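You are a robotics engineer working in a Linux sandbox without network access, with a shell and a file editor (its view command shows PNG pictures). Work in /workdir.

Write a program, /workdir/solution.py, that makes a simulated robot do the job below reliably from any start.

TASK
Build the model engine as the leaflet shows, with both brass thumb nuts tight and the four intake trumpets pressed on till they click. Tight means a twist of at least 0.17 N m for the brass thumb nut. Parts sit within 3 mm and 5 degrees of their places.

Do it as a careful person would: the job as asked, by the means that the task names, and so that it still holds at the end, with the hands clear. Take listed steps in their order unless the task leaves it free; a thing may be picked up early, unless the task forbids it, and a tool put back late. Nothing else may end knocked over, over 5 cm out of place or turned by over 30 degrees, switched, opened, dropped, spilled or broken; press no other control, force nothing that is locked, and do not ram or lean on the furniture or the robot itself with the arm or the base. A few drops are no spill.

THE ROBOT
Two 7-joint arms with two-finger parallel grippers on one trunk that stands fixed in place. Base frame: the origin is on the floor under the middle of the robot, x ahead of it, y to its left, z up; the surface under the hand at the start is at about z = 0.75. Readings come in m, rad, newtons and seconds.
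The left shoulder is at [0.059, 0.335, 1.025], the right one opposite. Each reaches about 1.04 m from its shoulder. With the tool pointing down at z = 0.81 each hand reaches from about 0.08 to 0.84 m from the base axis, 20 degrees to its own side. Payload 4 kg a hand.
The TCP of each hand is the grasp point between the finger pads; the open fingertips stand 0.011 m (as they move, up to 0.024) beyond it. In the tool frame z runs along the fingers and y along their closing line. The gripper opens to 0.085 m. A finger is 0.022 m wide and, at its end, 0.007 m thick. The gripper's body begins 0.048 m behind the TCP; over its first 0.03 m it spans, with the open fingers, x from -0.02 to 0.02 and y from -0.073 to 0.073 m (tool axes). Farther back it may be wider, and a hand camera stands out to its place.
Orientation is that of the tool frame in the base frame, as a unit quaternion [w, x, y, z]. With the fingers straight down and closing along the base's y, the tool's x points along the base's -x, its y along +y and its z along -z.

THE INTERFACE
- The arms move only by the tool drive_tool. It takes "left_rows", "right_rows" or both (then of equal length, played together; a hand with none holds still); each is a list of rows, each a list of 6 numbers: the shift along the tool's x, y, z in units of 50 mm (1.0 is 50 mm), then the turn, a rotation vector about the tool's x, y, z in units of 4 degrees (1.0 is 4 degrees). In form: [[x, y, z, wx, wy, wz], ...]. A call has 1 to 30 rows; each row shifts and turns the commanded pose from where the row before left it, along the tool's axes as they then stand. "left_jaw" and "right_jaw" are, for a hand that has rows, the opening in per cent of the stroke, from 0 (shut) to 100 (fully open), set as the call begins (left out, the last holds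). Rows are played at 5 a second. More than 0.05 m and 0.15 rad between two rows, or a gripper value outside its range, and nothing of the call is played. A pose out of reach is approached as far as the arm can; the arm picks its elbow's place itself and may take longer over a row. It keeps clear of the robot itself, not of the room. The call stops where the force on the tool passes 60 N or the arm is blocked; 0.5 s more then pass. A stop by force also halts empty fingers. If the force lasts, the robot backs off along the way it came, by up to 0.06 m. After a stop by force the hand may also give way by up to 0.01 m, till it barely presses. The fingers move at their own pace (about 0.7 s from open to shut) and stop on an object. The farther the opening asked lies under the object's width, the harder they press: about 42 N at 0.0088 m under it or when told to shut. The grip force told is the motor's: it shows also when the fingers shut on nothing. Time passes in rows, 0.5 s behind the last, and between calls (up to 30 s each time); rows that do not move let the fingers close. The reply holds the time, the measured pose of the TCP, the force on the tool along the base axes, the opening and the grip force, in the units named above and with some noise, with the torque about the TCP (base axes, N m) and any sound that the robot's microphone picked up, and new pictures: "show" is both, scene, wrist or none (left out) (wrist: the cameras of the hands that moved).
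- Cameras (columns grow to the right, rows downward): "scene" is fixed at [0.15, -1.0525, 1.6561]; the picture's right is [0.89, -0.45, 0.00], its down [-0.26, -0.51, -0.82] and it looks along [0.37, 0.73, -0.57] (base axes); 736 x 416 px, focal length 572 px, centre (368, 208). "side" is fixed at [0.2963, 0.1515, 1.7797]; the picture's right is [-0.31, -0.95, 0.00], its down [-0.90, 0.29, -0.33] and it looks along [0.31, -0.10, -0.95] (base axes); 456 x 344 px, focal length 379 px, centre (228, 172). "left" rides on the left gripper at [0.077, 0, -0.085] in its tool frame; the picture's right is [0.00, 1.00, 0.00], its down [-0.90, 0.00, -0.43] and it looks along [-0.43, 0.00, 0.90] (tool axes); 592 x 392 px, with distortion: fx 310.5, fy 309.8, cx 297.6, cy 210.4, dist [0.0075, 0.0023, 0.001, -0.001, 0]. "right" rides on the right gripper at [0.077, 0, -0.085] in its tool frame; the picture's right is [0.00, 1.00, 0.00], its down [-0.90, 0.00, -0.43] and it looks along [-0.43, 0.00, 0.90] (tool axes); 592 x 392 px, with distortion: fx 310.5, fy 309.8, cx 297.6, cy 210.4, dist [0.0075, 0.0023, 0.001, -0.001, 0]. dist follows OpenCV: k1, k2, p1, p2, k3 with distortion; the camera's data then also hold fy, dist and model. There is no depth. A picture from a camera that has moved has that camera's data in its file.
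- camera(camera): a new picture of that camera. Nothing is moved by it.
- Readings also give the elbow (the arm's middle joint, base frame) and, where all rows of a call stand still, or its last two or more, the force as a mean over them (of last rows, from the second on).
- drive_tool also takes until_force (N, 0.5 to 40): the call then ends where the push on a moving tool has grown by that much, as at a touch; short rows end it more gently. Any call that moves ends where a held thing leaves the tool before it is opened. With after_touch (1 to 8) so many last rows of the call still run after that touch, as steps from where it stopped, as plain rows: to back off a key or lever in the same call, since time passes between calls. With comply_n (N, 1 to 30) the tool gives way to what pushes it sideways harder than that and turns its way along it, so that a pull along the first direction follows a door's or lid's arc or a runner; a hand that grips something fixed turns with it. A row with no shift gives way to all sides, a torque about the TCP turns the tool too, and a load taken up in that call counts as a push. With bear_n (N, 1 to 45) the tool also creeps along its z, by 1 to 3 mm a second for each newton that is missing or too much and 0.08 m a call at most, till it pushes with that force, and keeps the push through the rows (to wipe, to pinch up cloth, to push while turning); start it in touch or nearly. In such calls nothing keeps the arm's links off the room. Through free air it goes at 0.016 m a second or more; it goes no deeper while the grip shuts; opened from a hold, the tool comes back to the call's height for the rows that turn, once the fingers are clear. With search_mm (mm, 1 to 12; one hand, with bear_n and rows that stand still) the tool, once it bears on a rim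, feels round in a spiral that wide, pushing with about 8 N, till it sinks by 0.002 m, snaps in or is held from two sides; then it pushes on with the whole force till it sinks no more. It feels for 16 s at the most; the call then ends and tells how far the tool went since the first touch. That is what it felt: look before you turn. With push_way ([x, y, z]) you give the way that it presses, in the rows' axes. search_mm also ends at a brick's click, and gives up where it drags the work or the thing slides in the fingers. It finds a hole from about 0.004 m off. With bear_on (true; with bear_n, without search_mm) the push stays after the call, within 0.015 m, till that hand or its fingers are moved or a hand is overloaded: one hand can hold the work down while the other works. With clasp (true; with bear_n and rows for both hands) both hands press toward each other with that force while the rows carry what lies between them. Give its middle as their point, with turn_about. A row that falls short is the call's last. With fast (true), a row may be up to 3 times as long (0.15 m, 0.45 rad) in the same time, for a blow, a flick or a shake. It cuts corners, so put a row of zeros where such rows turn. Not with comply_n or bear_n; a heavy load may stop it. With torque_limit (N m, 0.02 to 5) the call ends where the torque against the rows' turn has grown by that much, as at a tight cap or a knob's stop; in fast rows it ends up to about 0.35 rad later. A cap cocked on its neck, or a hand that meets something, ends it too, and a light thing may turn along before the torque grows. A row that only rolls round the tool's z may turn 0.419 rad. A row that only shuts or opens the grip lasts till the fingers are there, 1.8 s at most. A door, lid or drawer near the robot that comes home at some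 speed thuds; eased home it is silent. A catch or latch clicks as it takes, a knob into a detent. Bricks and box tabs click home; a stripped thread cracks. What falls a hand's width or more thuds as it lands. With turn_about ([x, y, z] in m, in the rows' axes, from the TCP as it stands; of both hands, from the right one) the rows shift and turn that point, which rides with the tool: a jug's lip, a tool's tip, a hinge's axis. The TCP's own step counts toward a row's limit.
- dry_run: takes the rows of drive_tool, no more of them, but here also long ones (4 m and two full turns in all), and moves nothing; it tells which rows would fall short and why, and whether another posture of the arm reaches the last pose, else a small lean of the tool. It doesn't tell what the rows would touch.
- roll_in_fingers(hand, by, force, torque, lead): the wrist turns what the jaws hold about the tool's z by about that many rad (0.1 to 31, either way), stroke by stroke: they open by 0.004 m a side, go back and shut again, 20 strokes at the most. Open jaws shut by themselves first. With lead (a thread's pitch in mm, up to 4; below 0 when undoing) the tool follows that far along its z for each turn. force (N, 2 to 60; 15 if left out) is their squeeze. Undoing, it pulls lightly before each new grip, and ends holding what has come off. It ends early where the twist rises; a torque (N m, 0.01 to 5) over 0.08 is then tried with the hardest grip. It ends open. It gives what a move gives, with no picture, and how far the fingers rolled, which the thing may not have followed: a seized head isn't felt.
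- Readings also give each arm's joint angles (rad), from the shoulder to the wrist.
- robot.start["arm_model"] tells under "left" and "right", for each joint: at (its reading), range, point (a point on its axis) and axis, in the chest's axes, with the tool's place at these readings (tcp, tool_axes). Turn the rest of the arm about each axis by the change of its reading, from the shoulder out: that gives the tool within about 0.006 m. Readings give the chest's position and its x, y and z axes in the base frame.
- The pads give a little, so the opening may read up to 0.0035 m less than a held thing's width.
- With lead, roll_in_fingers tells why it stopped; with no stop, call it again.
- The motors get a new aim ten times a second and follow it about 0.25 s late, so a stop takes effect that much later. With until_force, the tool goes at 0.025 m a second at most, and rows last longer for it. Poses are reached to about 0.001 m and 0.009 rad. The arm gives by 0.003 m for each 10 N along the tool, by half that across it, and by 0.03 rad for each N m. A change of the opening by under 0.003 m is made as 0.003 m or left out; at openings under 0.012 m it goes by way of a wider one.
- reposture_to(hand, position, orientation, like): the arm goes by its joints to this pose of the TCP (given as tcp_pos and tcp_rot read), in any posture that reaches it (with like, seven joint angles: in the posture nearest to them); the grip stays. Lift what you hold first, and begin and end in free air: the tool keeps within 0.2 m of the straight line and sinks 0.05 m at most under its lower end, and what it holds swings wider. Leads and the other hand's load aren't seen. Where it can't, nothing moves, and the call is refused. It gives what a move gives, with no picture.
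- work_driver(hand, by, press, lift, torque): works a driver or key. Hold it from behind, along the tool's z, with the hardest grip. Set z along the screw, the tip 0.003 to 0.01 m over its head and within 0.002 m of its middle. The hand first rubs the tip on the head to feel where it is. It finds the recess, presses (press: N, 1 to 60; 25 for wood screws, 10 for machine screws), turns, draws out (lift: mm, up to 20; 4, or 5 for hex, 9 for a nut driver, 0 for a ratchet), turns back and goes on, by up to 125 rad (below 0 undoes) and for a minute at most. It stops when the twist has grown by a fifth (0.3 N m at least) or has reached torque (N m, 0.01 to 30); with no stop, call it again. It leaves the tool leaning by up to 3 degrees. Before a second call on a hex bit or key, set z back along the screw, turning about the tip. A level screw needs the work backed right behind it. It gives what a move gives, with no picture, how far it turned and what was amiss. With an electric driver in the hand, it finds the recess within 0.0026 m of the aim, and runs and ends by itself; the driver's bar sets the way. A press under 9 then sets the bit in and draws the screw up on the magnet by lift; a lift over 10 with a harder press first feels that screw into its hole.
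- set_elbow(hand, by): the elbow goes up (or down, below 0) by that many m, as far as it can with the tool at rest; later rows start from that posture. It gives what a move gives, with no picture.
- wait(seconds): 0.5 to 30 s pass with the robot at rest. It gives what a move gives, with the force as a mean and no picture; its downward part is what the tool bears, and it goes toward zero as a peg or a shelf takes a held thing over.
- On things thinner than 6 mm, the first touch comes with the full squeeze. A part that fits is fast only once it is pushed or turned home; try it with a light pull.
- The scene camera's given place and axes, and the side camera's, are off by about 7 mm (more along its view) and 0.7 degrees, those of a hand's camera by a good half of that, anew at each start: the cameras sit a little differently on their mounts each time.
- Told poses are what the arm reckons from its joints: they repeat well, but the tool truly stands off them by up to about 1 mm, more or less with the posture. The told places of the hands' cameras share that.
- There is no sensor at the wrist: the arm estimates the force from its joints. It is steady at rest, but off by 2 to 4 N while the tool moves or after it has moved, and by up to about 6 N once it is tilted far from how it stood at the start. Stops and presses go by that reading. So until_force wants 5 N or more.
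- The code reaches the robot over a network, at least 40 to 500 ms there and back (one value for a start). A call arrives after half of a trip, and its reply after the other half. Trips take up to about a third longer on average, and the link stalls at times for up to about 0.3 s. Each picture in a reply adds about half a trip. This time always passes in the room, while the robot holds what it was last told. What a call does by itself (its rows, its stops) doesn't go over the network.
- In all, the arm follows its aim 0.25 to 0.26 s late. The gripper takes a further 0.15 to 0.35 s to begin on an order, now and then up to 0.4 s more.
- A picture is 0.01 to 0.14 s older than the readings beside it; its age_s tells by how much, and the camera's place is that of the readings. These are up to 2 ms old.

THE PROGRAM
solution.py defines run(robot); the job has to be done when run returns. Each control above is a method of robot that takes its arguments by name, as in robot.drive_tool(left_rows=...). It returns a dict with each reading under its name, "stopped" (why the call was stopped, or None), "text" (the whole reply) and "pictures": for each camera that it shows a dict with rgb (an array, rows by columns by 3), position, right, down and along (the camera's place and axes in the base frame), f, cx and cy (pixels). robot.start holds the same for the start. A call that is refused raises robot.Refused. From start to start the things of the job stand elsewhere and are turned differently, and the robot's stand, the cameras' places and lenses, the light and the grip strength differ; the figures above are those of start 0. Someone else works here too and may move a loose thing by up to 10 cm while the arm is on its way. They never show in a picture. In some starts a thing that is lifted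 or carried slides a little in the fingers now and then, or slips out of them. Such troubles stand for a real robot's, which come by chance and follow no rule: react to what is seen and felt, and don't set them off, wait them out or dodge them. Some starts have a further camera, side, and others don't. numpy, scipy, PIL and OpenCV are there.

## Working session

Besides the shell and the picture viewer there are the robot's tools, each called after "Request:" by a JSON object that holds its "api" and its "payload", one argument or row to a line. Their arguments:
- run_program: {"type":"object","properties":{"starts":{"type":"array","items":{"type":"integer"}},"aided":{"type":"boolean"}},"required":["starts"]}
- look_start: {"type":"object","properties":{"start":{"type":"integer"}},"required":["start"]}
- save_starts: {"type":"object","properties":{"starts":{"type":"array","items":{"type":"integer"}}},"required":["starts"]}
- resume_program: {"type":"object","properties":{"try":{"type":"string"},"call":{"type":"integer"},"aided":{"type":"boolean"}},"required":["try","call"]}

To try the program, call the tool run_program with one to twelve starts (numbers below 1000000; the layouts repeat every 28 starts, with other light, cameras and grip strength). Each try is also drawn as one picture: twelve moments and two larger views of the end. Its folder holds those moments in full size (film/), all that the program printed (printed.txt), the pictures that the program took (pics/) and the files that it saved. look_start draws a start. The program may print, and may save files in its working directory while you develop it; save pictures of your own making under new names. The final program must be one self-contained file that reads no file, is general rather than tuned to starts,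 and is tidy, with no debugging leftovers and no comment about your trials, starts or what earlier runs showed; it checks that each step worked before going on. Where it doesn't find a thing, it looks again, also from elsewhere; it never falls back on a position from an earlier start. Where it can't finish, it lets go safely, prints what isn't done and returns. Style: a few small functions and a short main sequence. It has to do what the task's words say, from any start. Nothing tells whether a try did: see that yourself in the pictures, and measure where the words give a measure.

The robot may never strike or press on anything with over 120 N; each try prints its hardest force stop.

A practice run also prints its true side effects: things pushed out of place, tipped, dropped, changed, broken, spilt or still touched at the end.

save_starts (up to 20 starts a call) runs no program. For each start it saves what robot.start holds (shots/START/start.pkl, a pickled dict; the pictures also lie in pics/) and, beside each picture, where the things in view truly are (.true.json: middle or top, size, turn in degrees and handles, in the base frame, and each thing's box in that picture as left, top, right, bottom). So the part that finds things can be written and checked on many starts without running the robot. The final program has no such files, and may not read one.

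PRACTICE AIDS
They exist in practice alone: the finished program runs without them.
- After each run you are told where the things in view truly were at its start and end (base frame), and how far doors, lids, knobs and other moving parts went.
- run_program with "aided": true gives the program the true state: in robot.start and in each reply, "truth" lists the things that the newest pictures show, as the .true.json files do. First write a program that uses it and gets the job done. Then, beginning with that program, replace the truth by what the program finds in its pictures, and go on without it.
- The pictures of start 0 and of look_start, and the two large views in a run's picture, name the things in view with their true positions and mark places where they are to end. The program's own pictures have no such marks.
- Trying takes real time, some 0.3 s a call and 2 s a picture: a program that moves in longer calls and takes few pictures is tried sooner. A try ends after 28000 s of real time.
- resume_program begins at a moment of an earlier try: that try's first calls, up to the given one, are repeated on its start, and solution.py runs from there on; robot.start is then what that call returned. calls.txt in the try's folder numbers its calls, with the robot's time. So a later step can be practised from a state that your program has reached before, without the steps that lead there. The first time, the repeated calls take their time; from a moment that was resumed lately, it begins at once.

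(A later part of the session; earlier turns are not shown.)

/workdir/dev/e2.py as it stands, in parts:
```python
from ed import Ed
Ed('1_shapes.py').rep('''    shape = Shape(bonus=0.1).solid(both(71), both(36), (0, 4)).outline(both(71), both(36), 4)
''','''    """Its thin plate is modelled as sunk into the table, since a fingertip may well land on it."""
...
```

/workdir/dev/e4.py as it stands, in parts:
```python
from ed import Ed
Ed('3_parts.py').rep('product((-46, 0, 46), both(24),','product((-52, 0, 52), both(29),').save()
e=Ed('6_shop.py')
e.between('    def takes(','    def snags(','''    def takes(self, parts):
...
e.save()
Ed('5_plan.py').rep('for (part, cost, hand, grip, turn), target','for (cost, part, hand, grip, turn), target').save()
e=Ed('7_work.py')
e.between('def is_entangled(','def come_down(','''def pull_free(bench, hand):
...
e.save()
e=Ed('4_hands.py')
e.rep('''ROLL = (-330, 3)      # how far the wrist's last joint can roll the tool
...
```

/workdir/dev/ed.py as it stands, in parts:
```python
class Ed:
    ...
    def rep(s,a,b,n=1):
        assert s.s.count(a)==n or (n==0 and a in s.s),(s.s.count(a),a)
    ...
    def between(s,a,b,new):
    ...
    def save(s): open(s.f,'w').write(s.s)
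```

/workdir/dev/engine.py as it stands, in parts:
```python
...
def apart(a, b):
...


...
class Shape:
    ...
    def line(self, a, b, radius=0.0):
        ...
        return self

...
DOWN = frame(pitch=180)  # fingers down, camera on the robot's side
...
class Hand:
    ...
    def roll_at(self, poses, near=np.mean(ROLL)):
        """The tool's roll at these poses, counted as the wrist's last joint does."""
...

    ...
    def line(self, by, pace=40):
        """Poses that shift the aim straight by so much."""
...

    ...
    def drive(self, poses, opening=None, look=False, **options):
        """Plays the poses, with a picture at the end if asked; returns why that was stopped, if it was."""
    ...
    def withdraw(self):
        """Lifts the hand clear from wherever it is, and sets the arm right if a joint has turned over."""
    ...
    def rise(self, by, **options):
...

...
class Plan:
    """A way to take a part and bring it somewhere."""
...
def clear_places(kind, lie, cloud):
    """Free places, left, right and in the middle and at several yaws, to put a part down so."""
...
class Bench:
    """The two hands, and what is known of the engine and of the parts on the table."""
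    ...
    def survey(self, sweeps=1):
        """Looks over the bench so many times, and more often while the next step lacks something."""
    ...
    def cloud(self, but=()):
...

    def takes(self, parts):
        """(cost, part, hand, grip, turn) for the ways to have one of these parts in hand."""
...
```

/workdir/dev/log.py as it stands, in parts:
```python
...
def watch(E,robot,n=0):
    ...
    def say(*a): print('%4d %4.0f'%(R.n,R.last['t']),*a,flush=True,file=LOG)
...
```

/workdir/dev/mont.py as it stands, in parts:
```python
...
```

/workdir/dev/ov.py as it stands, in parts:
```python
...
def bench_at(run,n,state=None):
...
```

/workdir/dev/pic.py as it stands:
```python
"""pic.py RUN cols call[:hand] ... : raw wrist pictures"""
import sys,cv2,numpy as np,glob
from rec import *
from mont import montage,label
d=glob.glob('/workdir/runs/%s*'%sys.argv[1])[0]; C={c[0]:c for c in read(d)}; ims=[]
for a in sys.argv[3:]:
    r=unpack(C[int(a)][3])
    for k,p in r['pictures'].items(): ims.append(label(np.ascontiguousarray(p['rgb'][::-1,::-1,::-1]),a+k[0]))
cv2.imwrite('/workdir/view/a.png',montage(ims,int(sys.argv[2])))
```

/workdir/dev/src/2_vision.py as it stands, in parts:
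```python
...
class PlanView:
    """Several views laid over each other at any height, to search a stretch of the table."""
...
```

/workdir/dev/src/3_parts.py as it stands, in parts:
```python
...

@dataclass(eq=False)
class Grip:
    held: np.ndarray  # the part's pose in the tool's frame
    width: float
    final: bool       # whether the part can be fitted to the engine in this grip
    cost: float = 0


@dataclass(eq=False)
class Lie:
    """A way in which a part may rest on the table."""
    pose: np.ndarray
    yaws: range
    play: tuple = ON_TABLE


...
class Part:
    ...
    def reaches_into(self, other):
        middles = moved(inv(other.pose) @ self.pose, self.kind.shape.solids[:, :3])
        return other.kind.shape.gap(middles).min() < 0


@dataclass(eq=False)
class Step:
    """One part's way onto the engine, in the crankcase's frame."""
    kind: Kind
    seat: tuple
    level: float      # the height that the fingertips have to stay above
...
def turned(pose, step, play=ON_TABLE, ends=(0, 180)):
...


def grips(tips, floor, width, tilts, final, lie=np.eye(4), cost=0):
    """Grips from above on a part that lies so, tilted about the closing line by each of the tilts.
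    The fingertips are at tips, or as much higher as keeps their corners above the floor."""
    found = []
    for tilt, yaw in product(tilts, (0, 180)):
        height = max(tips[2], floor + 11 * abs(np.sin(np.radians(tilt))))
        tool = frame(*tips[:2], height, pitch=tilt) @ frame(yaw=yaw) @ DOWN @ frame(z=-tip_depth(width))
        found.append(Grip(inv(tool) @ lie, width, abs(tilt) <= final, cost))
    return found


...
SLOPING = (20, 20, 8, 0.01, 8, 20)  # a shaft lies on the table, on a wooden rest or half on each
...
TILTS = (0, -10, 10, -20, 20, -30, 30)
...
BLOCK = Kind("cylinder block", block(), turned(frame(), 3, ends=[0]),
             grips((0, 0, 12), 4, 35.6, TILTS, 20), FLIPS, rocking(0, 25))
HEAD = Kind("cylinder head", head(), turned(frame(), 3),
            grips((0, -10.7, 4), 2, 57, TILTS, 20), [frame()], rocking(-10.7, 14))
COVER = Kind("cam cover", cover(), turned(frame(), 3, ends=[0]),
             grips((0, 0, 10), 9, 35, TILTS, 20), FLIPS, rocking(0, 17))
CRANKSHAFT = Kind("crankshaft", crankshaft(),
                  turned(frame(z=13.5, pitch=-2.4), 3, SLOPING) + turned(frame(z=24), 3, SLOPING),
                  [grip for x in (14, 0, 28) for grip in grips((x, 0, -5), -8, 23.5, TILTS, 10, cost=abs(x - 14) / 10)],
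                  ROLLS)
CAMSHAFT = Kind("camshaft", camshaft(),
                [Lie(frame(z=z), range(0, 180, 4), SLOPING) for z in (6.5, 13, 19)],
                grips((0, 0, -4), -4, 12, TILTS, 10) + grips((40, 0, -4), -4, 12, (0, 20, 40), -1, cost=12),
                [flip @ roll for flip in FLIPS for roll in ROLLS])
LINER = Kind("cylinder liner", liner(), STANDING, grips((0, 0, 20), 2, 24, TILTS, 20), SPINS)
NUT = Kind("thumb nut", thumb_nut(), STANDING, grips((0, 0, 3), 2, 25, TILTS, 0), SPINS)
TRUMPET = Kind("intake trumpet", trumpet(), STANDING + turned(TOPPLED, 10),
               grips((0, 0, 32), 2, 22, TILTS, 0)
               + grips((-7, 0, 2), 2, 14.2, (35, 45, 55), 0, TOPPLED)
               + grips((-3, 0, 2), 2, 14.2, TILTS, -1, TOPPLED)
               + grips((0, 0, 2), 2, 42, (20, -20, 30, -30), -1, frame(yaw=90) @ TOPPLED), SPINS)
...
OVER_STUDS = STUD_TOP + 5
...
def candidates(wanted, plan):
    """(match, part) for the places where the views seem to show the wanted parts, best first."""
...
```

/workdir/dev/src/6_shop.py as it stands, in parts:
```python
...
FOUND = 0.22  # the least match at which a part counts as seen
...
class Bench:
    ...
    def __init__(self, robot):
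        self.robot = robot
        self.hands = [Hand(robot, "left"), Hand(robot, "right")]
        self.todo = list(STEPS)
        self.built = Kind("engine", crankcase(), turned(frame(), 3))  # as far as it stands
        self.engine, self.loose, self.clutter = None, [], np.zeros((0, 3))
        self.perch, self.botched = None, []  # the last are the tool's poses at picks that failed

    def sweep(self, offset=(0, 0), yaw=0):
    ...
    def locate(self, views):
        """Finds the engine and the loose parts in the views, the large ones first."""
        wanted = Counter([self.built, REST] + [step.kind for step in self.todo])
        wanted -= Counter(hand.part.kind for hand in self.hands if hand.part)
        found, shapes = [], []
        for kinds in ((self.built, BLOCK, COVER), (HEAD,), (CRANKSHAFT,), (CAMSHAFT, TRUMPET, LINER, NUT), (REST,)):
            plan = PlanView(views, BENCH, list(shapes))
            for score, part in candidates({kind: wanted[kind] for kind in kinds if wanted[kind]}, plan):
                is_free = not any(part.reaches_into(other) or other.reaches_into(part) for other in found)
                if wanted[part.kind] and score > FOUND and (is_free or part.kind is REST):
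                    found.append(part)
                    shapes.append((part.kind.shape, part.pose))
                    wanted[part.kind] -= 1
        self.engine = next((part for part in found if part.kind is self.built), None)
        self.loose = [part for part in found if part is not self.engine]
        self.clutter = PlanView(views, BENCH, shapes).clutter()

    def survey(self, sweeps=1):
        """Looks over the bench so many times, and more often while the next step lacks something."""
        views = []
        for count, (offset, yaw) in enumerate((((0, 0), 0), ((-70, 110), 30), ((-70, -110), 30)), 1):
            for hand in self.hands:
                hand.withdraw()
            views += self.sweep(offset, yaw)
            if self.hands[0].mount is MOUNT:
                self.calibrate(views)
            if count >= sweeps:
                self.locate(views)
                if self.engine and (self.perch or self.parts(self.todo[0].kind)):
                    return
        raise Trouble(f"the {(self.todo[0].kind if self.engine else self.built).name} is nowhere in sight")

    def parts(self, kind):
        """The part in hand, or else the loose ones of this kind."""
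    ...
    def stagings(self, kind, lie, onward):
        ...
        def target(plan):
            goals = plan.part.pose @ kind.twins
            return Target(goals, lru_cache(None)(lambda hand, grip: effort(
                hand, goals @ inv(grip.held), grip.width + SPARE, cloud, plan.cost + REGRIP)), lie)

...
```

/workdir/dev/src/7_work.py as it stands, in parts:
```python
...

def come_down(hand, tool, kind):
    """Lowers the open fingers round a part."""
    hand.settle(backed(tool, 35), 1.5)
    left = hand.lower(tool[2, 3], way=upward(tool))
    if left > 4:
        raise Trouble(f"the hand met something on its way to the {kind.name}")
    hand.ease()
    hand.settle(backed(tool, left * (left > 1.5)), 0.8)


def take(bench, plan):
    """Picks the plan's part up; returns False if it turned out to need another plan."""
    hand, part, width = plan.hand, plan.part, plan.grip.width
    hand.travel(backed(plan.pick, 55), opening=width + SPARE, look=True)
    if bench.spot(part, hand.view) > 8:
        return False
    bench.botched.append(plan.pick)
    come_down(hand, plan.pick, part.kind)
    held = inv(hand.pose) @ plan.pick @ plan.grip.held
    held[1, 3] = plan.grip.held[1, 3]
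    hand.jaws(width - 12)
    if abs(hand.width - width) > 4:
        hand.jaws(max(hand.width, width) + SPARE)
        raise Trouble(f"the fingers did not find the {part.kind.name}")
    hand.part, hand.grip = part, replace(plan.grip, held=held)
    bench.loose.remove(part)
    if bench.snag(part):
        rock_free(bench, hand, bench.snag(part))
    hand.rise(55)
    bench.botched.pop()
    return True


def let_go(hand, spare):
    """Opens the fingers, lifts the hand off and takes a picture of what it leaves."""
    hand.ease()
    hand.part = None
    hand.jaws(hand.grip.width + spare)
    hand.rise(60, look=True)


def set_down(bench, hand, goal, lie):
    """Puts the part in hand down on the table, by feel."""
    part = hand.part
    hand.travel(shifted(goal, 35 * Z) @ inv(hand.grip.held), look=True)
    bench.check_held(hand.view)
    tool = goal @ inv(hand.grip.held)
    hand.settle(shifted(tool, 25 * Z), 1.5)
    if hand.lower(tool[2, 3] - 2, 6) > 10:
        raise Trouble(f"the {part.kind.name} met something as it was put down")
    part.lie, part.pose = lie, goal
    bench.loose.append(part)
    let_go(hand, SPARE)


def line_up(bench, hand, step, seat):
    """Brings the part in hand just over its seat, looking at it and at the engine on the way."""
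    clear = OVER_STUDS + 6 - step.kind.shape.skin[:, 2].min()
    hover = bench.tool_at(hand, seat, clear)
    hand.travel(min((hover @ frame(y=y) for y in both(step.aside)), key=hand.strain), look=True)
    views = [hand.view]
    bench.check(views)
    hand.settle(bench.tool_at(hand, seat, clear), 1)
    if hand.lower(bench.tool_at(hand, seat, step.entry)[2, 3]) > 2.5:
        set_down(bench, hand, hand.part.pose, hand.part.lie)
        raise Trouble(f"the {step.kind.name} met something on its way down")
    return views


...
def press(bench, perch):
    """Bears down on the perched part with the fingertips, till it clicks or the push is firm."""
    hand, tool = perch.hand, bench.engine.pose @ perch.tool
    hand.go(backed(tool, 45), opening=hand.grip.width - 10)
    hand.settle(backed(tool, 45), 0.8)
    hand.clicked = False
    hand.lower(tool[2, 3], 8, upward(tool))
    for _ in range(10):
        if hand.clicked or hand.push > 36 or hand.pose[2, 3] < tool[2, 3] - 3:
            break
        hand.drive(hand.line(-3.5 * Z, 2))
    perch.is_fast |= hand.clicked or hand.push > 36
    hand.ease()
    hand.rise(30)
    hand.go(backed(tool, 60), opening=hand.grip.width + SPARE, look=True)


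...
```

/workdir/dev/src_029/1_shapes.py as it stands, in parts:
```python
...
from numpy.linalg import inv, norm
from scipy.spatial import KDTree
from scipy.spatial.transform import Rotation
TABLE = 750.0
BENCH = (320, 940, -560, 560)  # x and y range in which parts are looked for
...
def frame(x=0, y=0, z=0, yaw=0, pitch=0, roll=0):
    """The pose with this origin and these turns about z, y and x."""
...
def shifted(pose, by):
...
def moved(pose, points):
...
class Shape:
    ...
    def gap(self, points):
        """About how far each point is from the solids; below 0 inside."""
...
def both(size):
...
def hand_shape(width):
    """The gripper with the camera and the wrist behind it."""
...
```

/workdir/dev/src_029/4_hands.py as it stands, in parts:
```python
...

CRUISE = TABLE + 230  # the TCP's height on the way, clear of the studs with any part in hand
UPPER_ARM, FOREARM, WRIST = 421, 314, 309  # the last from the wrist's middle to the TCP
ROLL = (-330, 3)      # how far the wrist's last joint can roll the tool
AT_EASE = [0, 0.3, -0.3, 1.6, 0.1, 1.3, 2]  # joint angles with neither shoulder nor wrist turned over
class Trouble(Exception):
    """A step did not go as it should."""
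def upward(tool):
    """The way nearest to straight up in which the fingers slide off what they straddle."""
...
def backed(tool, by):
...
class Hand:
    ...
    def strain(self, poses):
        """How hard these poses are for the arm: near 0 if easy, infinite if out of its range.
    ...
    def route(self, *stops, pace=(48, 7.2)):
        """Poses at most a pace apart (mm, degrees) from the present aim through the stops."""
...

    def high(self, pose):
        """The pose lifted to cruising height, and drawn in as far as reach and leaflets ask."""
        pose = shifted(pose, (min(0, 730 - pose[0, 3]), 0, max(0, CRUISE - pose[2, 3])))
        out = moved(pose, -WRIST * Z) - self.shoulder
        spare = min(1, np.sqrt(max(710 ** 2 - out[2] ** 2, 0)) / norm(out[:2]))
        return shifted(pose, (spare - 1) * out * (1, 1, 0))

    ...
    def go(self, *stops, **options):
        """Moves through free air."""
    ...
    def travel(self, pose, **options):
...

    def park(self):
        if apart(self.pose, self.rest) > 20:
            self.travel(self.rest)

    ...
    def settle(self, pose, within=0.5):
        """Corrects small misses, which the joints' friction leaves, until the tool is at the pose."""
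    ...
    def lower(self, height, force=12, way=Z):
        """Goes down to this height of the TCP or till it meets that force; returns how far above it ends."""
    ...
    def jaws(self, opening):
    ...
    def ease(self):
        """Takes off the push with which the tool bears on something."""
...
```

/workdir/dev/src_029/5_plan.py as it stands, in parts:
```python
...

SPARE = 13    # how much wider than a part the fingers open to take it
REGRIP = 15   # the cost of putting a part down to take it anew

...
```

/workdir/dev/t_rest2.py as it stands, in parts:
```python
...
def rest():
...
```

View /workdir/shots/14/pics/000_scene.png

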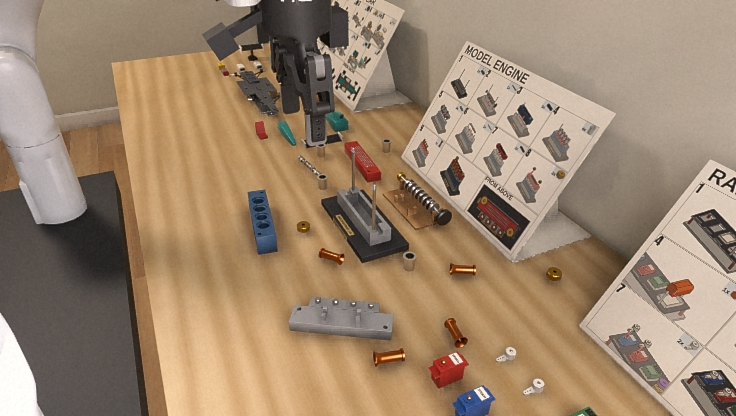

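```bash
cd /workdir/dev; cp -r src src_030; python - <<'EOF'
from ed import Ed
e=Ed('1_shapes.py')
e.rep('from scipy.spatial import KDTree','from scipy.ndimage import maximum_filter1d\nfrom scipy.spatial import KDTree').save()

e=Ed('3_parts.py')
e.rep('''    cost: float = 0


@dataclass(eq=False)
class Lie:''','''    cost: float = 0
    spare: float = 13  # how much wider than the part the fingers open

    @property
    def opening(self):
        return self.width + self.spare


@dataclass(eq=False)
class Lie:''')
e.rep('''    held: np.ndarray  # the part's pose in the tool's frame
    width: float
    final: bool       # whether the part can be fitted to the engine in this grip
''','''    held: np.ndarray   # the part's pose in the tool's frame
    width: float
    final: bool        # whether the part can be fitted to the engine in this grip
''')
e.rep('def grips(tips, floor, width, tilts, final, lie=np.eye(4), cost=0):','def grips(tips, floor, width, tilts, final, lie=np.eye(4), **more):')
e.rep('abs(tilt) <= final, cost))','abs(tilt) <= final, **more))')
e.rep('''                [Lie(frame(z=z), range(0, 180, 4), SLOPING) for z in (6.5, 13, 19)],
                grips((0, 0, -4), -4, 12, TILTS, 10) + grips((40, 0, -4), -4, 12, (0, 20, 40), -1, cost=12),
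''','''                turned(frame(z=5.8), 4, ends=[0]) + [Lie(frame(z=z), range(0, 180, 4), SLOPING) for z in (11, 19)],
                grips((0, 0, -4), -4, 12, TILTS, 10, spare=8)
                + grips((40, 0, -4), -4, 12, (0, 20, 40), -1, spare=8, cost=12),
''')
e.rep('''        return other.kind.shape.gap(middles).min() < 0
''','''        return other.kind.shape.gap(middles).min() < 0

    def floats(self, others):
        """Whether neither the table nor one of the others bears it."""
        skin = moved(self.pose, self.kind.shape.skin)
        gaps = [other.kind.shape.gap(moved(inv(other.pose), skin)).min() for other in others]
        return skin[:, 2].min() > TABLE + 3 and min(gaps, default=99) > 8
''').save()

e=Ed('4_hands.py')
e.rep('''CRUISE = TABLE + 230  # the TCP's height on the way, clear of the studs with any part in hand
''','''CRUISE = TABLE + 230  # the TCP's height on the way, clear of the studs with any part in hand
LOW = 60              # how high a part is carried over the table and the things on it
''')
e.rep('''    def high(self, pose):
        """The pose lifted to cruising height, and drawn in as far as reach and leaflets ask."""
        pose = shifted(pose, (min(0, 730 - pose[0, 3]), 0, max(0, CRUISE - pose[2, 3])))''','''    def high(self, pose, height=CRUISE):
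        """The pose lifted to this height at least, and drawn in as far as reach and leaflets ask."""
        pose = shifted(pose, (min(0, 730 - pose[0, 3]), 0, max(0, height - pose[2, 3])))''')
e.rep('''    def park(self):''','''    def carry(self, pose, engine, **options):
        """Travels with a part, no higher than the engine and the wrist ask, so that it would not fall far."""
        load = np.r_[hand_shape(round(self.width)).skin, moved(self.grip.held, self.part.kind.shape.skin)]
        way, lifts = [self.aim, *self.route(self.high(self.aim, 0), self.high(pose, 0), pose, pace=(30, 7))], []
        for stop in way:
            points = moved(inv(engine) @ stop, load)
            floor = np.where((abs(points[:, :2]) < (120, 66)).all(1), OVER_STUDS + 6, LOW)
            ups = (floor - points[:, 2]).max(initial=0) + np.arange(0, 161, 20)
            lifts.append(ups[np.argmin(np.minimum(self.strain(np.array([shifted(stop, up * Z) for up in ups])), 50) + ups / 8)])
        self.go(*map(shifted, way, np.outer(maximum_filter1d(lifts, 3), Z)), pose, **options)

    def park(self):''').save()

e=Ed('5_plan.py')
e.rep('''SPARE = 13    # how much wider than a part the fingers open to take it
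REGRIP = 15   # the cost''','''REGRIP = 15  # the cost''')
e.rep('grip.width + SPARE','grip.opening').save()

e=Ed('6_shop.py')
e.rep('grip.width + SPARE','grip.opening')
e.between('        for kinds in ((self.built, BLOCK','        self.engine = next(','''        for kinds in ((self.built, BLOCK, COVER), (HEAD,), (CRANKSHAFT,), (REST,), (CAMSHAFT, TRUMPET, LINER, NUT)):
            plan = PlanView(views, BENCH, list(shapes))
            for score, part in candidates({kind: wanted[kind] for kind in kinds if wanted[kind]}, plan):
                if wanted[part.kind] and score > FOUND and part.is_plausible(found):
                    found.append(part)
                    shapes.append((part.kind.shape, part.pose))
                    wanted[part.kind] -= 1
''').save()
e=Ed('3_parts.py')
e.between('    def floats(self','\n\n@dataclass(eq=False)\nclass Step','''    def is_plausible(self, others):
        """Whether it is clear of the others, and borne by one of them or the table. The rest is found later
        than the crankshaft on it, and its posts may stand between a shaft's webs."""
        skin = moved(self.pose, self.kind.shape.skin)
        is_borne = self.kind is CRANKSHAFT or skin[:, 2].min() < TABLE + 3 or any(
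            other.kind.shape.gap(moved(inv(other.pose), skin)).min() < 8 for other in others)
        return is_borne and not any(self.reaches_into(other) or other.reaches_into(self)
                                    for other in others if REST not in (self.kind, other.kind))
''').save()

e=Ed('7_work.py')
e.between('def come_down(','def take(','''def come_down(hand, tool, kind):
    """Lowers the open fingers round a part. For the thin camshaft they feel for the table, and
    close in a little if one of them lands on the plate of the shafts' rest."""
    deeper = 5 * (kind is CAMSHAFT)
    tool = backed(tool, -deeper)
    hand.settle(backed(tool, 35), 1.5)
    left = hand.lower(tool[2, 3], way=upward(tool))
    if deeper and left > deeper + 1:
        hand.jaws(hand.width - 6)
        left = hand.lower(tool[2, 3], way=upward(tool))
    if left > deeper + 4:
        raise Trouble(f"the hand met something on its way to the {kind.name}")
    hand.ease()
    hand.settle(backed(tool, left * (left > 1.5)), 0.8)


''')
e.rep('opening=width + SPARE, look','opening=plan.grip.opening, look')
e.rep('max(hand.width, width) + SPARE','max(hand.width, width) + plan.grip.spare')
e.rep('hand.grip.width + SPARE','hand.grip.opening',0)
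e.rep('''def let_go(hand, spare):
    """Opens the fingers, lifts the hand off and takes a picture of what it leaves."""
    hand.ease()
    hand.part = None
    hand.jaws(hand.grip.width + spare)''','''def let_go(hand, spare=None):
    """Opens the fingers, lifts the hand off and takes a picture of what it leaves."""
    hand.ease()
    hand.part = None
    hand.jaws(hand.grip.width + (spare or hand.grip.spare))''')
e.rep('let_go(hand, SPARE)','let_go(hand)',2)
e.rep('''    hand.travel(shifted(goal, 35 * Z) @ inv(hand.grip.held), look=True)''','''    hand.carry(shifted(goal, 35 * Z) @ inv(hand.grip.held), bench.engine.pose, look=True)''')
e.rep('''    hand.travel(min((hover @ frame(y=y) for y in both(step.aside)), key=hand.strain), look=True)''','''    hand.carry(min((hover @ frame(y=y) for y in both(step.aside)), key=hand.strain), bench.engine.pose, look=True)''')
e.save()
EOF
grep -n "SPARE" src/*.py; grep -n "bench.engine = \|bench.engine, \|not bench.engine" src/*.py
```

```text
src/7_work.py:207:            if not bench.engine or not (bench.perch or bench.parts(step.kind)):
src/7_work.py:214:            bench.engine, troubles = None, troubles + 1
```

```bash
cd /workdir/dev; python - <<'EOF'
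from ed import Ed
e=Ed('6_shop.py')
e.rep('''        self.engine, self.loose, self.clutter = None, [], np.zeros((0, 3))
''','''        self.engine, self.loose, self.clutter = None, [], np.zeros((0, 3))
        self.is_known = False                # whether these still hold
''')
e.rep('''        self.engine = next((part for part in found if part.kind is self.built), None)
''','''        self.is_known = not wanted[self.built]
        self.engine = next((part for part in found if part.kind is self.built), self.engine)
''')
e.rep('self.loose = [part for part in found if part is not self.engine]','self.loose = [part for part in found if part.kind is not self.built]')
e.rep('if self.engine and (self.perch or','if self.is_known and (self.perch or')
e.rep('(self.todo[0].kind if self.engine else self.built)','(self.todo[0].kind if self.is_known else self.built)')
e.save()
e=Ed('7_work.py')
e.rep('if not bench.engine or not (bench.perch','if not bench.is_known or not (bench.perch')
e.rep('bench.engine, troubles = None, troubles + 1','bench.is_known, troubles = False, troubles + 1').save()
EOF
python build.py; sed -n '/^def state/,$p' rec.py; cat > t_carry.py <<'EOF'
from ov import *
b,v=bench_at('030_start42',417,409); h=b.hands[1]; p=b.parts(TRUMPET)[0]; h.part=p; h.grip=TRUMPET.grips[16]; h.aim=h.pose
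def show(*stops,**k):
    R=h.route(*stops); print(len(R))
    for s in R: print(moved(inv(b.engine.pose),s[:3,3]).round(),'tilt %.0f roll %.0f strain %.1f'%(np.degrees(np.arccos(-s[2,2])),h.roll_at(s),h.strain(s)))
h.go=show
t=time.time(); h.carry(frame(700,-250,TABLE+70,yaw=30,pitch=-20)@DOWN,b.engine.pose); print(time.time()-t)
EOF
python t_carry.py
```

```text
def state(b,E):
    P=lambda p:p and (p.kind.name,p.pose,p.kind.lies.index(p.lie))
    return dict(v=2,perch=b.perch and (b.hands.index(b.perch.hand),b.perch.seat,b.perch.tool,b.perch.is_fast),todo=[E.STEPS.index(s) for s in b.todo],engine=P(b.engine),loose=[P(p) for p in b.loose],clutter=b.clutter.astype(np.float32),
      hands=[dict(mount=h.mount,wood=h.wood,skew=h.skew,aim=h.aim,grip=h.grip and (h.grip.held,h.grip.width,h.grip.final,h.grip.cost),part=P(h.part)) for h in b.hands])
def restore(b,S,E):
    K={s.kind.name:s.kind for s in E.STEPS}; K['crankcase']=K['engine']=b.built; K[E.REST.name]=E.REST
    def P(p):
        if not p: return None
        k=K[p[0]]; return E.Part(k,k.lies[p[2]] if 'v' in S else k.lies[int(p[0]=='intake trumpet' and p[1][2,2]<.5)],p[1])
    b.todo=[E.STEPS[i] for i in S.get('todo',range(9,15))]; b.built.shape=E.crankcase()
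    for s in E.STEPS:
        if s not in b.todo: b.built.shape=b.built.shape.joined(s.kind.shape,s.seat)
    b.engine=P(S['engine']); b.loose=[P(p) for p in S['loose']]; b.clutter=S['clutter']
    b.perch=S.get('perch') and E.Perch(b.hands[S['perch'][0]],*S['perch'][1:])
    for h,d in zip(b.hands,S['hands']):
        vars(h).update(d); h.part=P(d['part']); h.grip=d.get('grip') and E.Grip(*d['grip']); h.note({**b.robot.start,'pictures':{}})Traceback (most recent call last):
  File "/workdir/dev/t_carry.py", line 2, in <module>
    b,v=bench_at('030_start42',417,409); h=b.hands[1]; p=b.parts(TRUMPET)[0]; h.part=p; h.grip=TRUMPET.grips[16]; h.aim=h.pose
        ~~~~~~~~^^^^^^^^^^^^^^^^^^^^^^^
  File "/workdir/dev/ov.py", line 13, in bench_at
    k=state or max([m for m in ns if m<=n] or ns[:1]); r=unpack(C[n][3]); b=Bench(FR(r)); restore(b,pickle.load(open(d+'/state_%d.pkl'%k,'rb')),E)
                                                                                                                ~~~~^^^^^^^^^^^^^^^^^^^^^^^^^^
FileNotFoundError: [Errno 2] No such file or directory: '/workdir/runs/030_start42/state_409.pkl'
```

```bash
cd /workdir/dev; sed -i "s/h.grip.final,h.grip.cost)/h.grip.final,h.grip.cost,h.grip.spare)/; s/b.clutter=S\['clutter'\]/b.clutter=S['clutter']; b.is_known=True/" rec.py; sed -i "s/417,409)/417)/" t_carry.py; python t_carry.py
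```

```text
45
[ -10. -172.   86.] tilt 45 roll -106 strain 2.6
[ -10. -172.   88.] tilt 45 roll -106 strain 2.6
[  -3. -165.  100.] tilt 44 roll -112 strain 2.5
[   4. -158.  118.] tilt 43 roll -117 strain 2.5
[  11. -151.  127.] tilt 42 roll -123 strain 2.4
[  18. -144.  140.] tilt 41 roll -129 strain 2.4
[  25. -137.  147.] tilt 40 roll -134 strain 2.4
[  32. -130.  148.] tilt 39 roll -140 strain 2.3
[  39. -123.  148.] tilt 37 roll -145 strain 2.3
[  46. -116.  148.] tilt 36 roll -151 strain 2.2
[  53. -109.  155.] tilt 35 roll -157 strain 2.2
[  60. -102.  156.] tilt 34 roll -162 strain 2.2
[ 67. -95. 159.] tilt 33 roll -168 strain 2.2
[ 74. -88. 171.] tilt 32 roll -174 strain 2.1
[ 81. -81. 182.] tilt 31 roll -179 strain 2.1
[ 88. -75. 186.] tilt 30 roll -185 strain 2.1
[ 95. -68. 188.] tilt 29 roll -191 strain 2.1
[102. -61. 188.] tilt 28 roll -196 strain 2.1
[109. -54. 189.] tilt 27 roll -202 strain 2.1
[116. -47. 189.] tilt 27 roll -208 strain 2.0
[123. -40. 189.] tilt 26 roll -214 strain 2.0
[130. -33. 188.] tilt 25 roll -219 strain 2.0
[137. -26. 188.] tilt 24 roll -225 strain 2.0
[144. -19. 186.] tilt 23 roll -231 strain 2.0
[151. -12. 165.] tilt 23 roll -237 strain 2.0
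[155.  -9. 132.] tilt 22 roll -240 strain 2.0
[158.  -5. 100.] tilt 22 roll -243 strain 2.0
[165.   2. 100.] tilt 21 roll -248 strain 2.0
[172.   9. 100.] tilt 21 roll -254 strain 2.0
[179.  16. 100.] tilt 20 roll -260 strain 2.0
[186.  23. 100.] tilt 20 roll -266 strain 2.0
[193.  30. 100.] tilt 19 roll -272 strain 2.1
[200.  36. 100.] tilt 19 roll -278 strain 2.1
[207.  43. 100.] tilt 19 roll -283 strain 2.1
[214.  50. 100.] tilt 19 roll -289 strain 2.1
[221.  57. 100.] tilt 18 roll -295 strain 2.2
[228.  64. 100.] tilt 18 roll -301 strain 2.2
[235.  71. 100.] tilt 19 roll -307 strain 2.2
[242.  78. 100.] tilt 19 roll -313 strain 2.3
[249.  85. 100.] tilt 19 roll -319 strain 2.3
[256.  92. 100.] tilt 19 roll -325 strain 2.3
[263.  99. 100.] tilt 20 roll -331 strain inf
[270. 106.  99.] tilt 20 roll -337 strain inf
[270. 106.  99.] tilt 20 roll -337 strain inf
[271. 106.  70.] tilt 20 roll -337 strain inf
0.032207489013671875
```

```bash
cd /workdir; cat > solution.py <<'EOF'
import sys; sys.path.insert(0,'/workdir/dev')
from log import *
from numpy.linalg import inv,norm
def run(robot):
    E=load(); G=watch(E,robot); b=E.Bench(G.R); b.survey(); rng=np.random.default_rng(int(abs(b.engine.pose[1,3])*10))
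    todo=b.parts(E.LINER)+b.parts(E.NUT)[:1]+b.parts(E.TRUMPET)[:2]+b.parts(E.CAMSHAFT)+b.parts(E.COVER)+b.parts(E.BLOCK)
    for i,part in enumerate(todo):
        try:
            for t in range(3):
                cost,part,hand,grip,turn=min(b.takes([part]),key=lambda w:w[0]); b.other(hand).park()
                if E.take(b,E.Plan(cost,hand,grip,part,turn,None)): break
            places=list(E.clear_places(part.kind,part.kind.lies[0],b.cloud()))
            place=min(places,key=lambda p:abs(E.apart(p,part.pose)-150))
            way=(place-part.pose)[:3,3]*(1,1,0); u=way/norm(way); tool=E.shifted(hand.aim,way+5*E.Z)
            hand.carry(E.shifted(tool,-50*u),b.engine.pose)
            hand.part=None
            hand.drive(hand.line(80*u+(0,0,0),28),grip.width+5); hand.rise(30,look=True)
            G.say('DROPPED',part.kind.name,place[:2,3].round(),hand.reply['text'].count('thud'))
            part.pose=place; b.loose.append(part)
        except (E.Trouble,ValueError) as e: G.say('TROUBLE',e); hand.part=None; hand.withdraw()
    b.survey()
EOF
```

```text
(no output)
```

Request:
{"api": "run_program", "payload": {
  "starts": [44,46,47,49],
  "aided": true
}}

```text
start 44: the program ran to its end; ended at 234 s after 98 calls; force stops 0; side effects: none; picture: runs/031_start44/film.png
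truly, at the start (base frame, m): engine crankcase middle [0.601, 0.037, 0.82], turned -94.0 degrees; crankshaft middle [0.726, 0.043, 0.775], turned -91.0 degrees; cylinder block middle [0.457, 0.218, 0.77], turned -71.0 degrees; cylinder liner middle [0.567, 0.192, 0.764], turned 2.0 degrees; cylinder liner middle [0.66, 0.293, 0.764], turned 18.0 degrees; cylinder liner middle [0.787, 0.234, 0.764], turned -33.0 degrees; cylinder liner middle [0.485, 0.095, 0.764], turned -88.0 degrees; cylinder head middle [0.368, -0.154, 0.767], turned 8.0 degrees; camshaft middle [0.671, -0.128, 0.757], turned -26.0 degrees; cam cover middle [0.72, 0.23, 0.762], turned -90.0 degrees; brass thumb nut middle [0.579, -0.298, 0.757], turned 11.0 degrees; brass thumb nut middle [0.723, -0.313, 0.757], turned 75.0 degrees; intake trumpet middle [0.68, -0.236, 0.76], turned 72.0 degrees; intake trumpet middle [0.417, -0.046, 0.76], turned -174.0 degrees; intake trumpet middle [0.5, -0.096, 0.76], turned 41.0 degrees; intake trumpet middle [0.468, 0.043, 0.76], turned 130.0 degrees
truly, at the end (base frame, m): engine crankcase middle [0.601, 0.037, 0.82], turned -94.0 degrees; crankshaft middle [0.726, 0.043, 0.775], turned -91.0 degrees; cylinder block middle [0.398, 0.274, 0.77], turned -76.0 degrees; cylinder liner middle [0.564, 0.274, 0.761], turned -51.0 degrees; cylinder liner middle [0.38, 0.206, 0.761], turned 49.0 degrees; cylinder liner middle [0.397, 0.126, 0.764], turned -39.0 degrees; cylinder liner middle [0.362, 0.03, 0.761], turned -113.0 degrees; cylinder head middle [0.368, -0.154, 0.767], turned 8.0 degrees; camshaft middle [0.552, -0.176, 0.77], turned 8.0 degrees; cam cover middle [0.42, -0.038, 0.762], turned -78.0 degrees; brass thumb nut middle [0.579, -0.298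, 0.757], turned 11.0 degrees; brass thumb nut middle [0.723, -0.313, 0.757], turned 75.0 degrees; intake trumpet middle [0.68, -0.236, 0.76], turned 72.0 degrees; intake trumpet middle [0.543, -0.163, 0.76], turned -173.0 degrees; intake trumpet middle [0.444, -0.259, 0.76], turned 41.0 degrees; intake trumpet middle [0.504, 0.031, 0.76], turned -30.0 degrees

start 46: the program ran to its end; ended at 212 s after 97 calls; force stops 0; side effects: none; picture: runs/031_start46/film.png
truly, at the start (base frame, m): engine crankcase middle [0.606, 0.006, 0.82], turned -83.0 degrees; crankshaft middle [0.742, 0.038, 0.775], turned -86.0 degrees; cylinder block middle [0.583, 0.213, 0.77], turned -88.0 degrees; cylinder liner middle [0.431, 0.183, 0.764], turned 157.0 degrees; cylinder liner middle [0.64, 0.317, 0.764], turned -67.0 degrees; cylinder liner middle [0.43, 0.242, 0.764], turned -44.0 degrees; cylinder liner middle [0.421, 0.049, 0.764], turned -114.0 degrees; cylinder head middle [0.42, -0.189, 0.767], turned -165.0 degrees; camshaft middle [0.496, 0.073, 0.757], turned -111.0 degrees; cam cover middle [0.716, 0.269, 0.762], turned -111.0 degrees; brass thumb nut middle [0.459, -0.028, 0.757], turned 4.0 degrees; brass thumb nut middle [0.591, -0.167, 0.757], turned -174.0 degrees; intake trumpet middle [0.774, -0.285, 0.76], turned -75.0 degrees; intake trumpet middle [0.644, -0.195, 0.76], turned -83.0 degrees; intake trumpet middle [0.742, -0.13, 0.76], turned -162.0 degrees; intake trumpet middle [0.497, -0.093, 0.76], turned 72.0 degrees
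truly, at the end (base frame, m): engine crankcase middle [0.606, 0.006, 0.82], turned -83.0 degrees; crankshaft middle [0.742, 0.038, 0.775], turned -86.0 degrees; cylinder block middle [0.484, 0.098, 0.77], turned -89.0 degrees; cylinder liner middle [0.405, 0.213, 0.764], turned 143.0 degrees; cylinder liner middle [0.398, 0.113, 0.761], turned -135.0 degrees; cylinder liner middle [0.38, 0.056, 0.761], turned 6.0 degrees; cylinder liner middle [0.409, 0.012, 0.761], turned -144.0 degrees; cylinder head middle [0.42, -0.189, 0.767], turned -165.0 degrees; camshaft middle [0.373, -0.044, 0.756], turned -102.0 degrees; cam cover middle [0.466, 0.222, 0.762], turned -113.0 degrees; brass thumb nut middle [0.459, -0.028, 0.757], turned 4.0 degrees; brass thumb nut middle [0.591, -0.167, 0.757], turned -174.0 degrees; intake trumpet middle [0.416, -0.283, 0.76], turned -75.0 degrees; intake trumpet middle [0.55, -0.314, 0.76], turned -96.0 degrees; intake trumpet middle [0.742, -0.13, 0.76], turned -162.0 degrees; intake trumpet middle [0.497, -0.093, 0.76], turned 72.0 degrees

start 47: the program ran to its end; ended at 225 s after 101 calls; force stops 0; side effects: none; picture: runs/031_start47/film.png
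truly, at the start (base frame, m): engine crankcase middle [0.595, 0.02, 0.82], turned -90.0 degrees; crankshaft middle [0.744, 0.039, 0.775], turned -90.0 degrees; cylinder block middle [0.569, 0.266, 0.77], turned -91.0 degrees; cylinder liner middle [0.639, 0.197, 0.764], turned 133.0 degrees; cylinder liner middle [0.378, 0.207, 0.764], turned 99.0 degrees; cylinder liner middle [0.481, 0.019, 0.764], turned -20.0 degrees; cylinder liner middle [0.447, 0.228, 0.764], turned -12.0 degrees; cylinder head middle [0.545, -0.196, 0.767], turned 107.0 degrees; camshaft middle [0.707, 0.04, 0.769], turned -90.0 degrees; cam cover middle [0.691, 0.303, 0.762], turned 20.0 degrees; brass thumb nut middle [0.681, -0.169, 0.757], turned -82.0 degrees; brass thumb nut middle [0.706, -0.12, 0.757], turned 23.0 degrees; intake trumpet middle [0.703, -0.216, 0.76], turned 90.0 degrees; intake trumpet middle [0.421, -0.005, 0.76], turned 49.0 degrees; intake trumpet middle [0.688, -0.071, 0.76], turned 98.0 degrees; intake trumpet middle [0.77, -0.23, 0.76], turned 155.0 degrees
truly, at the end (base frame, m): engine crankcase middle [0.595, 0.02, 0.82], turned -90.0 degrees; crankshaft middle [0.743, 0.039, 0.775], turned -90.0 degrees; cylinder block middle [0.475, 0.084, 0.768], turned -85.0 degrees; cylinder liner middle [0.44, 0.076, 0.764], turned 160.0 degrees; cylinder liner middle [0.349, 0.178, 0.761], turned 143.0 degrees; cylinder liner middle [0.365, 0.113, 0.761], turned -31.0 degrees; cylinder liner middle [0.508, 0.096, 0.761], turned -156.0 degrees; cylinder head middle [0.545, -0.196, 0.767], turned 107.0 degrees; camshaft middle [0.442, -0.076, 0.756], turned -83.0 degrees; cam cover middle [0.442, 0.239, 0.762], turned 30.0 degrees; brass thumb nut middle [0.681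, -0.169, 0.757], turned -82.0 degrees; brass thumb nut middle [0.706, -0.12, 0.757], turned 23.0 degrees; intake trumpet middle [0.626, -0.193, 0.76], turned 86.0 degrees; intake trumpet middle [0.42, -0.004, 0.76], turned 47.0 degrees; intake trumpet middle [0.422, -0.188, 0.76], turned 82.0 degrees; intake trumpet middle [0.77, -0.23, 0.76], turned 155.0 degrees

start 49: the program ran to its end; ended at 201 s after 90 calls; force stops 0; side effects: none; picture: runs/031_start49/film.png
truly, at the start (base frame, m): engine crankcase middle [0.616, -0.068, 0.82], turned -87.0 degrees; crankshaft middle [0.744, -0.076, 0.775], turned -87.0 degrees; cylinder block middle [0.588, 0.142, 0.77], turned -89.0 degrees; cylinder liner middle [0.372, 0.02, 0.764], turned 150.0 degrees; cylinder liner middle [0.646, 0.085, 0.764], turned 131.0 degrees; cylinder liner middle [0.68, -0.225, 0.764], turned 120.0 degrees; cylinder liner middle [0.654, 0.169, 0.764], turned 28.0 degrees; cylinder head middle [0.484, -0.261, 0.767], turned 112.0 degrees; camshaft middle [0.501, -0.111, 0.757], turned -67.0 degrees; cam cover middle [0.796, 0.183, 0.762], turned -178.0 degrees; brass thumb nut middle [0.697, -0.416, 0.757], turned -168.0 degrees; brass thumb nut middle [0.68, -0.357, 0.757], turned -163.0 degrees; intake trumpet middle [0.639, -0.303, 0.76], turned -79.0 degrees; intake trumpet middle [0.612, -0.394, 0.76], turned -163.0 degrees; intake trumpet middle [0.733, -0.356, 0.76], turned -165.0 degrees; intake trumpet middle [0.746, -0.28, 0.76], turned 30.0 degrees
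truly, at the end (base frame, m): engine crankcase middle [0.616, -0.068, 0.82], turned -87.0 degrees; crankshaft middle [0.744, -0.076, 0.775], turned -87.0 degrees; cylinder block middle [0.472, 0.127, 0.77], turned -122.0 degrees; cylinder liner middle [0.38, -0.103, 0.764], turned 150.0 degrees; cylinder liner middle [0.517, 0.119, 0.761], turned 114.0 degrees; cylinder liner middle [0.584, -0.196, 0.764], turned 121.0 degrees; cylinder liner middle [0.405, 0.211, 0.761], turned -134.0 degrees; cylinder head middle [0.484, -0.261, 0.767], turned 112.0 degrees; camshaft middle [0.259, -0.239, 0.756], turned -56.0 degrees; cam cover middle [0.446, 0.296, 0.762], turned 179.0 degrees; brass thumb nut middle [0.697, -0.416, 0.757], turned -168.0 degrees; brass thumb nut middle [0.68, -0.357, 0.757], turned -163.0 degrees; intake trumpet middle [0.248, -0.288, 0.76], turned 88.0 degrees; intake trumpet middle [0.445, -0.105, 0.76], turned -65.0 degrees; intake trumpet middle [0.733, -0.356, 0.76], turned -165.0 degrees; intake trumpet middle [0.746, -0.28, 0.76], turned 30.0 degrees
```

```bash
cd /workdir; for s in 44 46 47 49; do echo == $s; grep "PRINT\|!!\|TROUBLE\|LOCATE\|DROPPED\|took\|lower\|TEXT" runs/031_start$s/log.txt | cut -c1-150; done | head -120; cd dev; python pic.py 031_start44 4 93 94 98;  cp ../view/a.png /tmp/a1.png; python pic.py 031_start47 4 96 97 101
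```

```text
== 44
   8   17 LOCATE 44s engine [602.3 36.6 -93.7] {'block': 1, 'cover': 1, ' head': 1, 'shaft': 2, ' rest': 1, 'umpet': 4, 'liner': 4}
  14   64   took w 24.1
  17   71 DROPPED cylinder liner [380.0 120.0] 0
  23   83   took w 24.1
  26   88 DROPPED cylinder liner [380.0  40.0] 0
  31   98   took w 23.2
  34  102 DROPPED cylinder liner [540.0 280.0] 0
  39  112   took w 23.2
  42  118 DROPPED cylinder liner [380.0 200.0] 0
  48  133   took w 13.9
  51  138 DROPPED intake trumpet [ 500.0 -220.0] 0
  56  149   took w 13.9
  59  154 DROPPED intake trumpet [ 420.0 -280.0] 0
  69  171   took w 10.7
  72  176 DROPPED camshaft [ 540.0 -160.0] 0
  78  190   took w 33.9
  81  198 DROPPED cam cover [420.0 -40.0] 0
  86  208   took w 36.0
  89  213 DROPPED cylinder block [400.0 280.0] 0
  98  234 LOCATE 43s engine [602.4 36.6 -93.6] {'block': 1, 'cover': 1, ' head': 1, 'shaft': 2, ' rest': 1, 'umpet': 4, 'liner': 1}
== 46
   8   14 LOCATE 45s engine [606.8 5.6 -83.0] {'block': 1, 'cover': 1, ' head': 1, 'shaft': 2, ' rest': 1, 'umpet': 4, 'liner': 4}
  14   59   took w 23.6
  17   65 DROPPED cylinder liner [380.0 120.0] 0
  22   73   took w 23.6
  25   79 DROPPED cylinder liner [500.0 200.0] 0
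  30   88   took w 24.0
  33   93 DROPPED cylinder liner [380.0  20.0] 0
  38  102   took w 23.6
  41  106 DROPPED cylinder liner [400.0 220.0] 0
  47  119   took w 42.4
  50  124 DROPPED intake trumpet [ 500.0 -280.0] 0
  55  135   took w 14.0
  58  141 DROPPED intake trumpet [ 420.0 -280.0] 0
  68  158   took w 10.8
  71  164 DROPPED camshaft [380.0 -80.0] 0
  77  175   took w 34.0
  80  180 DROPPED cam cover [460.0 220.0] 0
  85  190   took w 36.0
  88  195 DROPPED cylinder block [480.0  80.0] 0
  97  212 LOCATE 43s engine [606.8 5.6 -83.0] {'block': 1, 'cover': 1, ' head': 1, 'shaft': 2, ' rest': 1, 'umpet': 4, 'liner': 1}
== 47
   8   14 LOCATE 45s engine [594.8 19.7 -90.0] {'block': 1, 'cover': 1, ' head': 1, 'shaft': 2, ' rest': 1, 'umpet': 4, 'liner': 4}
  14   58   took w 24.0
  17   64 DROPPED cylinder liner [460.0 120.0] 0
  26   76   took w 24.0
  29   80 DROPPED cylinder liner [460.0 260.0] 0
  34   89   took w 23.5
  37   94 DROPPED cylinder liner [380.0 120.0] 0
  42  102   took w 23.5
  45  107 DROPPED cylinder liner [380.0 220.0] 0
  49  125    !! spot the intake trumpet is not where it was [8.5 8.5 12.0 12.0] [9.1]
  49  125    !! take the intake trumpet is not where it was [8.5 8.5 12.0 12.0] [9.1]
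  49  125 TROUBLE the intake trumpet is not where it was
  59  141   took w 42.5
  62  147 DROPPED intake trumpet [ 420.0 -200.0] 0
  71  164   took w 10.8
  74  170 DROPPED camshaft [460.0 -80.0] 0
  80  182   took w 34.1
  83  188 DROPPED cam cover [420.0 240.0] 0
  89  199   took w 36.0
  92  205 DROPPED cylinder block [440.0  60.0] 0
 101  225 LOCATE 43s engine [594.8 19.7 -90.0] {'cover': 1, ' head': 1, 'shaft': 2, ' rest': 1, 'umpet': 4}
== 49
   8   14 LOCATE 44s engine [615.2 -68.1 -87.1] {'block': 1, 'cover': 1, ' head': 1, 'shaft': 2, ' rest': 1, 'umpet': 4, 'liner': 4}
  16   58   took w 23.0
  19   63 DROPPED cylinder liner [460.0  60.0] 0
  25   73   took w 23.0
  28   78 DROPPED cylinder liner [460.0 200.0] 0
  33   86   took w 23.0
  36   91 DROPPED cylinder liner [ 380.0 -120.0] 0
  38  100    !! spot the cylinder liner is not where it was [11.4 11.4 8.5 8.5] [-5.1]
  38  100    !! take the cylinder liner is not where it was [11.4 11.4 8.5 8.5] [-5.1]
  38  100 TROUBLE the cylinder liner is not where it was
  45  111   took w 42.2
  48  116 DROPPED intake trumpet [ 380.0 -280.0] 0
  53  127   took w 42.2
  56  133 DROPPED intake trumpet [ 440.0 -140.0] 0
  59  142   lower left 1.5  F [-0.2 -0.2 3.3] 
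  61  144   took w 10.9
  64  149 DROPPED camshaft [ 380.0 -200.0] 0
  70  163   took w 33.9
  73  168 DROPPED cam cover [440.0 280.0] 0
  78  179   took w 35.8
  81  184 DROPPED cylinder block [460.0 140.0] 0
  90  200 LOCATE 43s engine [615.3 -68.3 -87.2] {'block': 1, 'cover': 1, ' head': 1, 'shaft': 2, ' rest': 1, 'umpet': 3, 'liner': 2}
```

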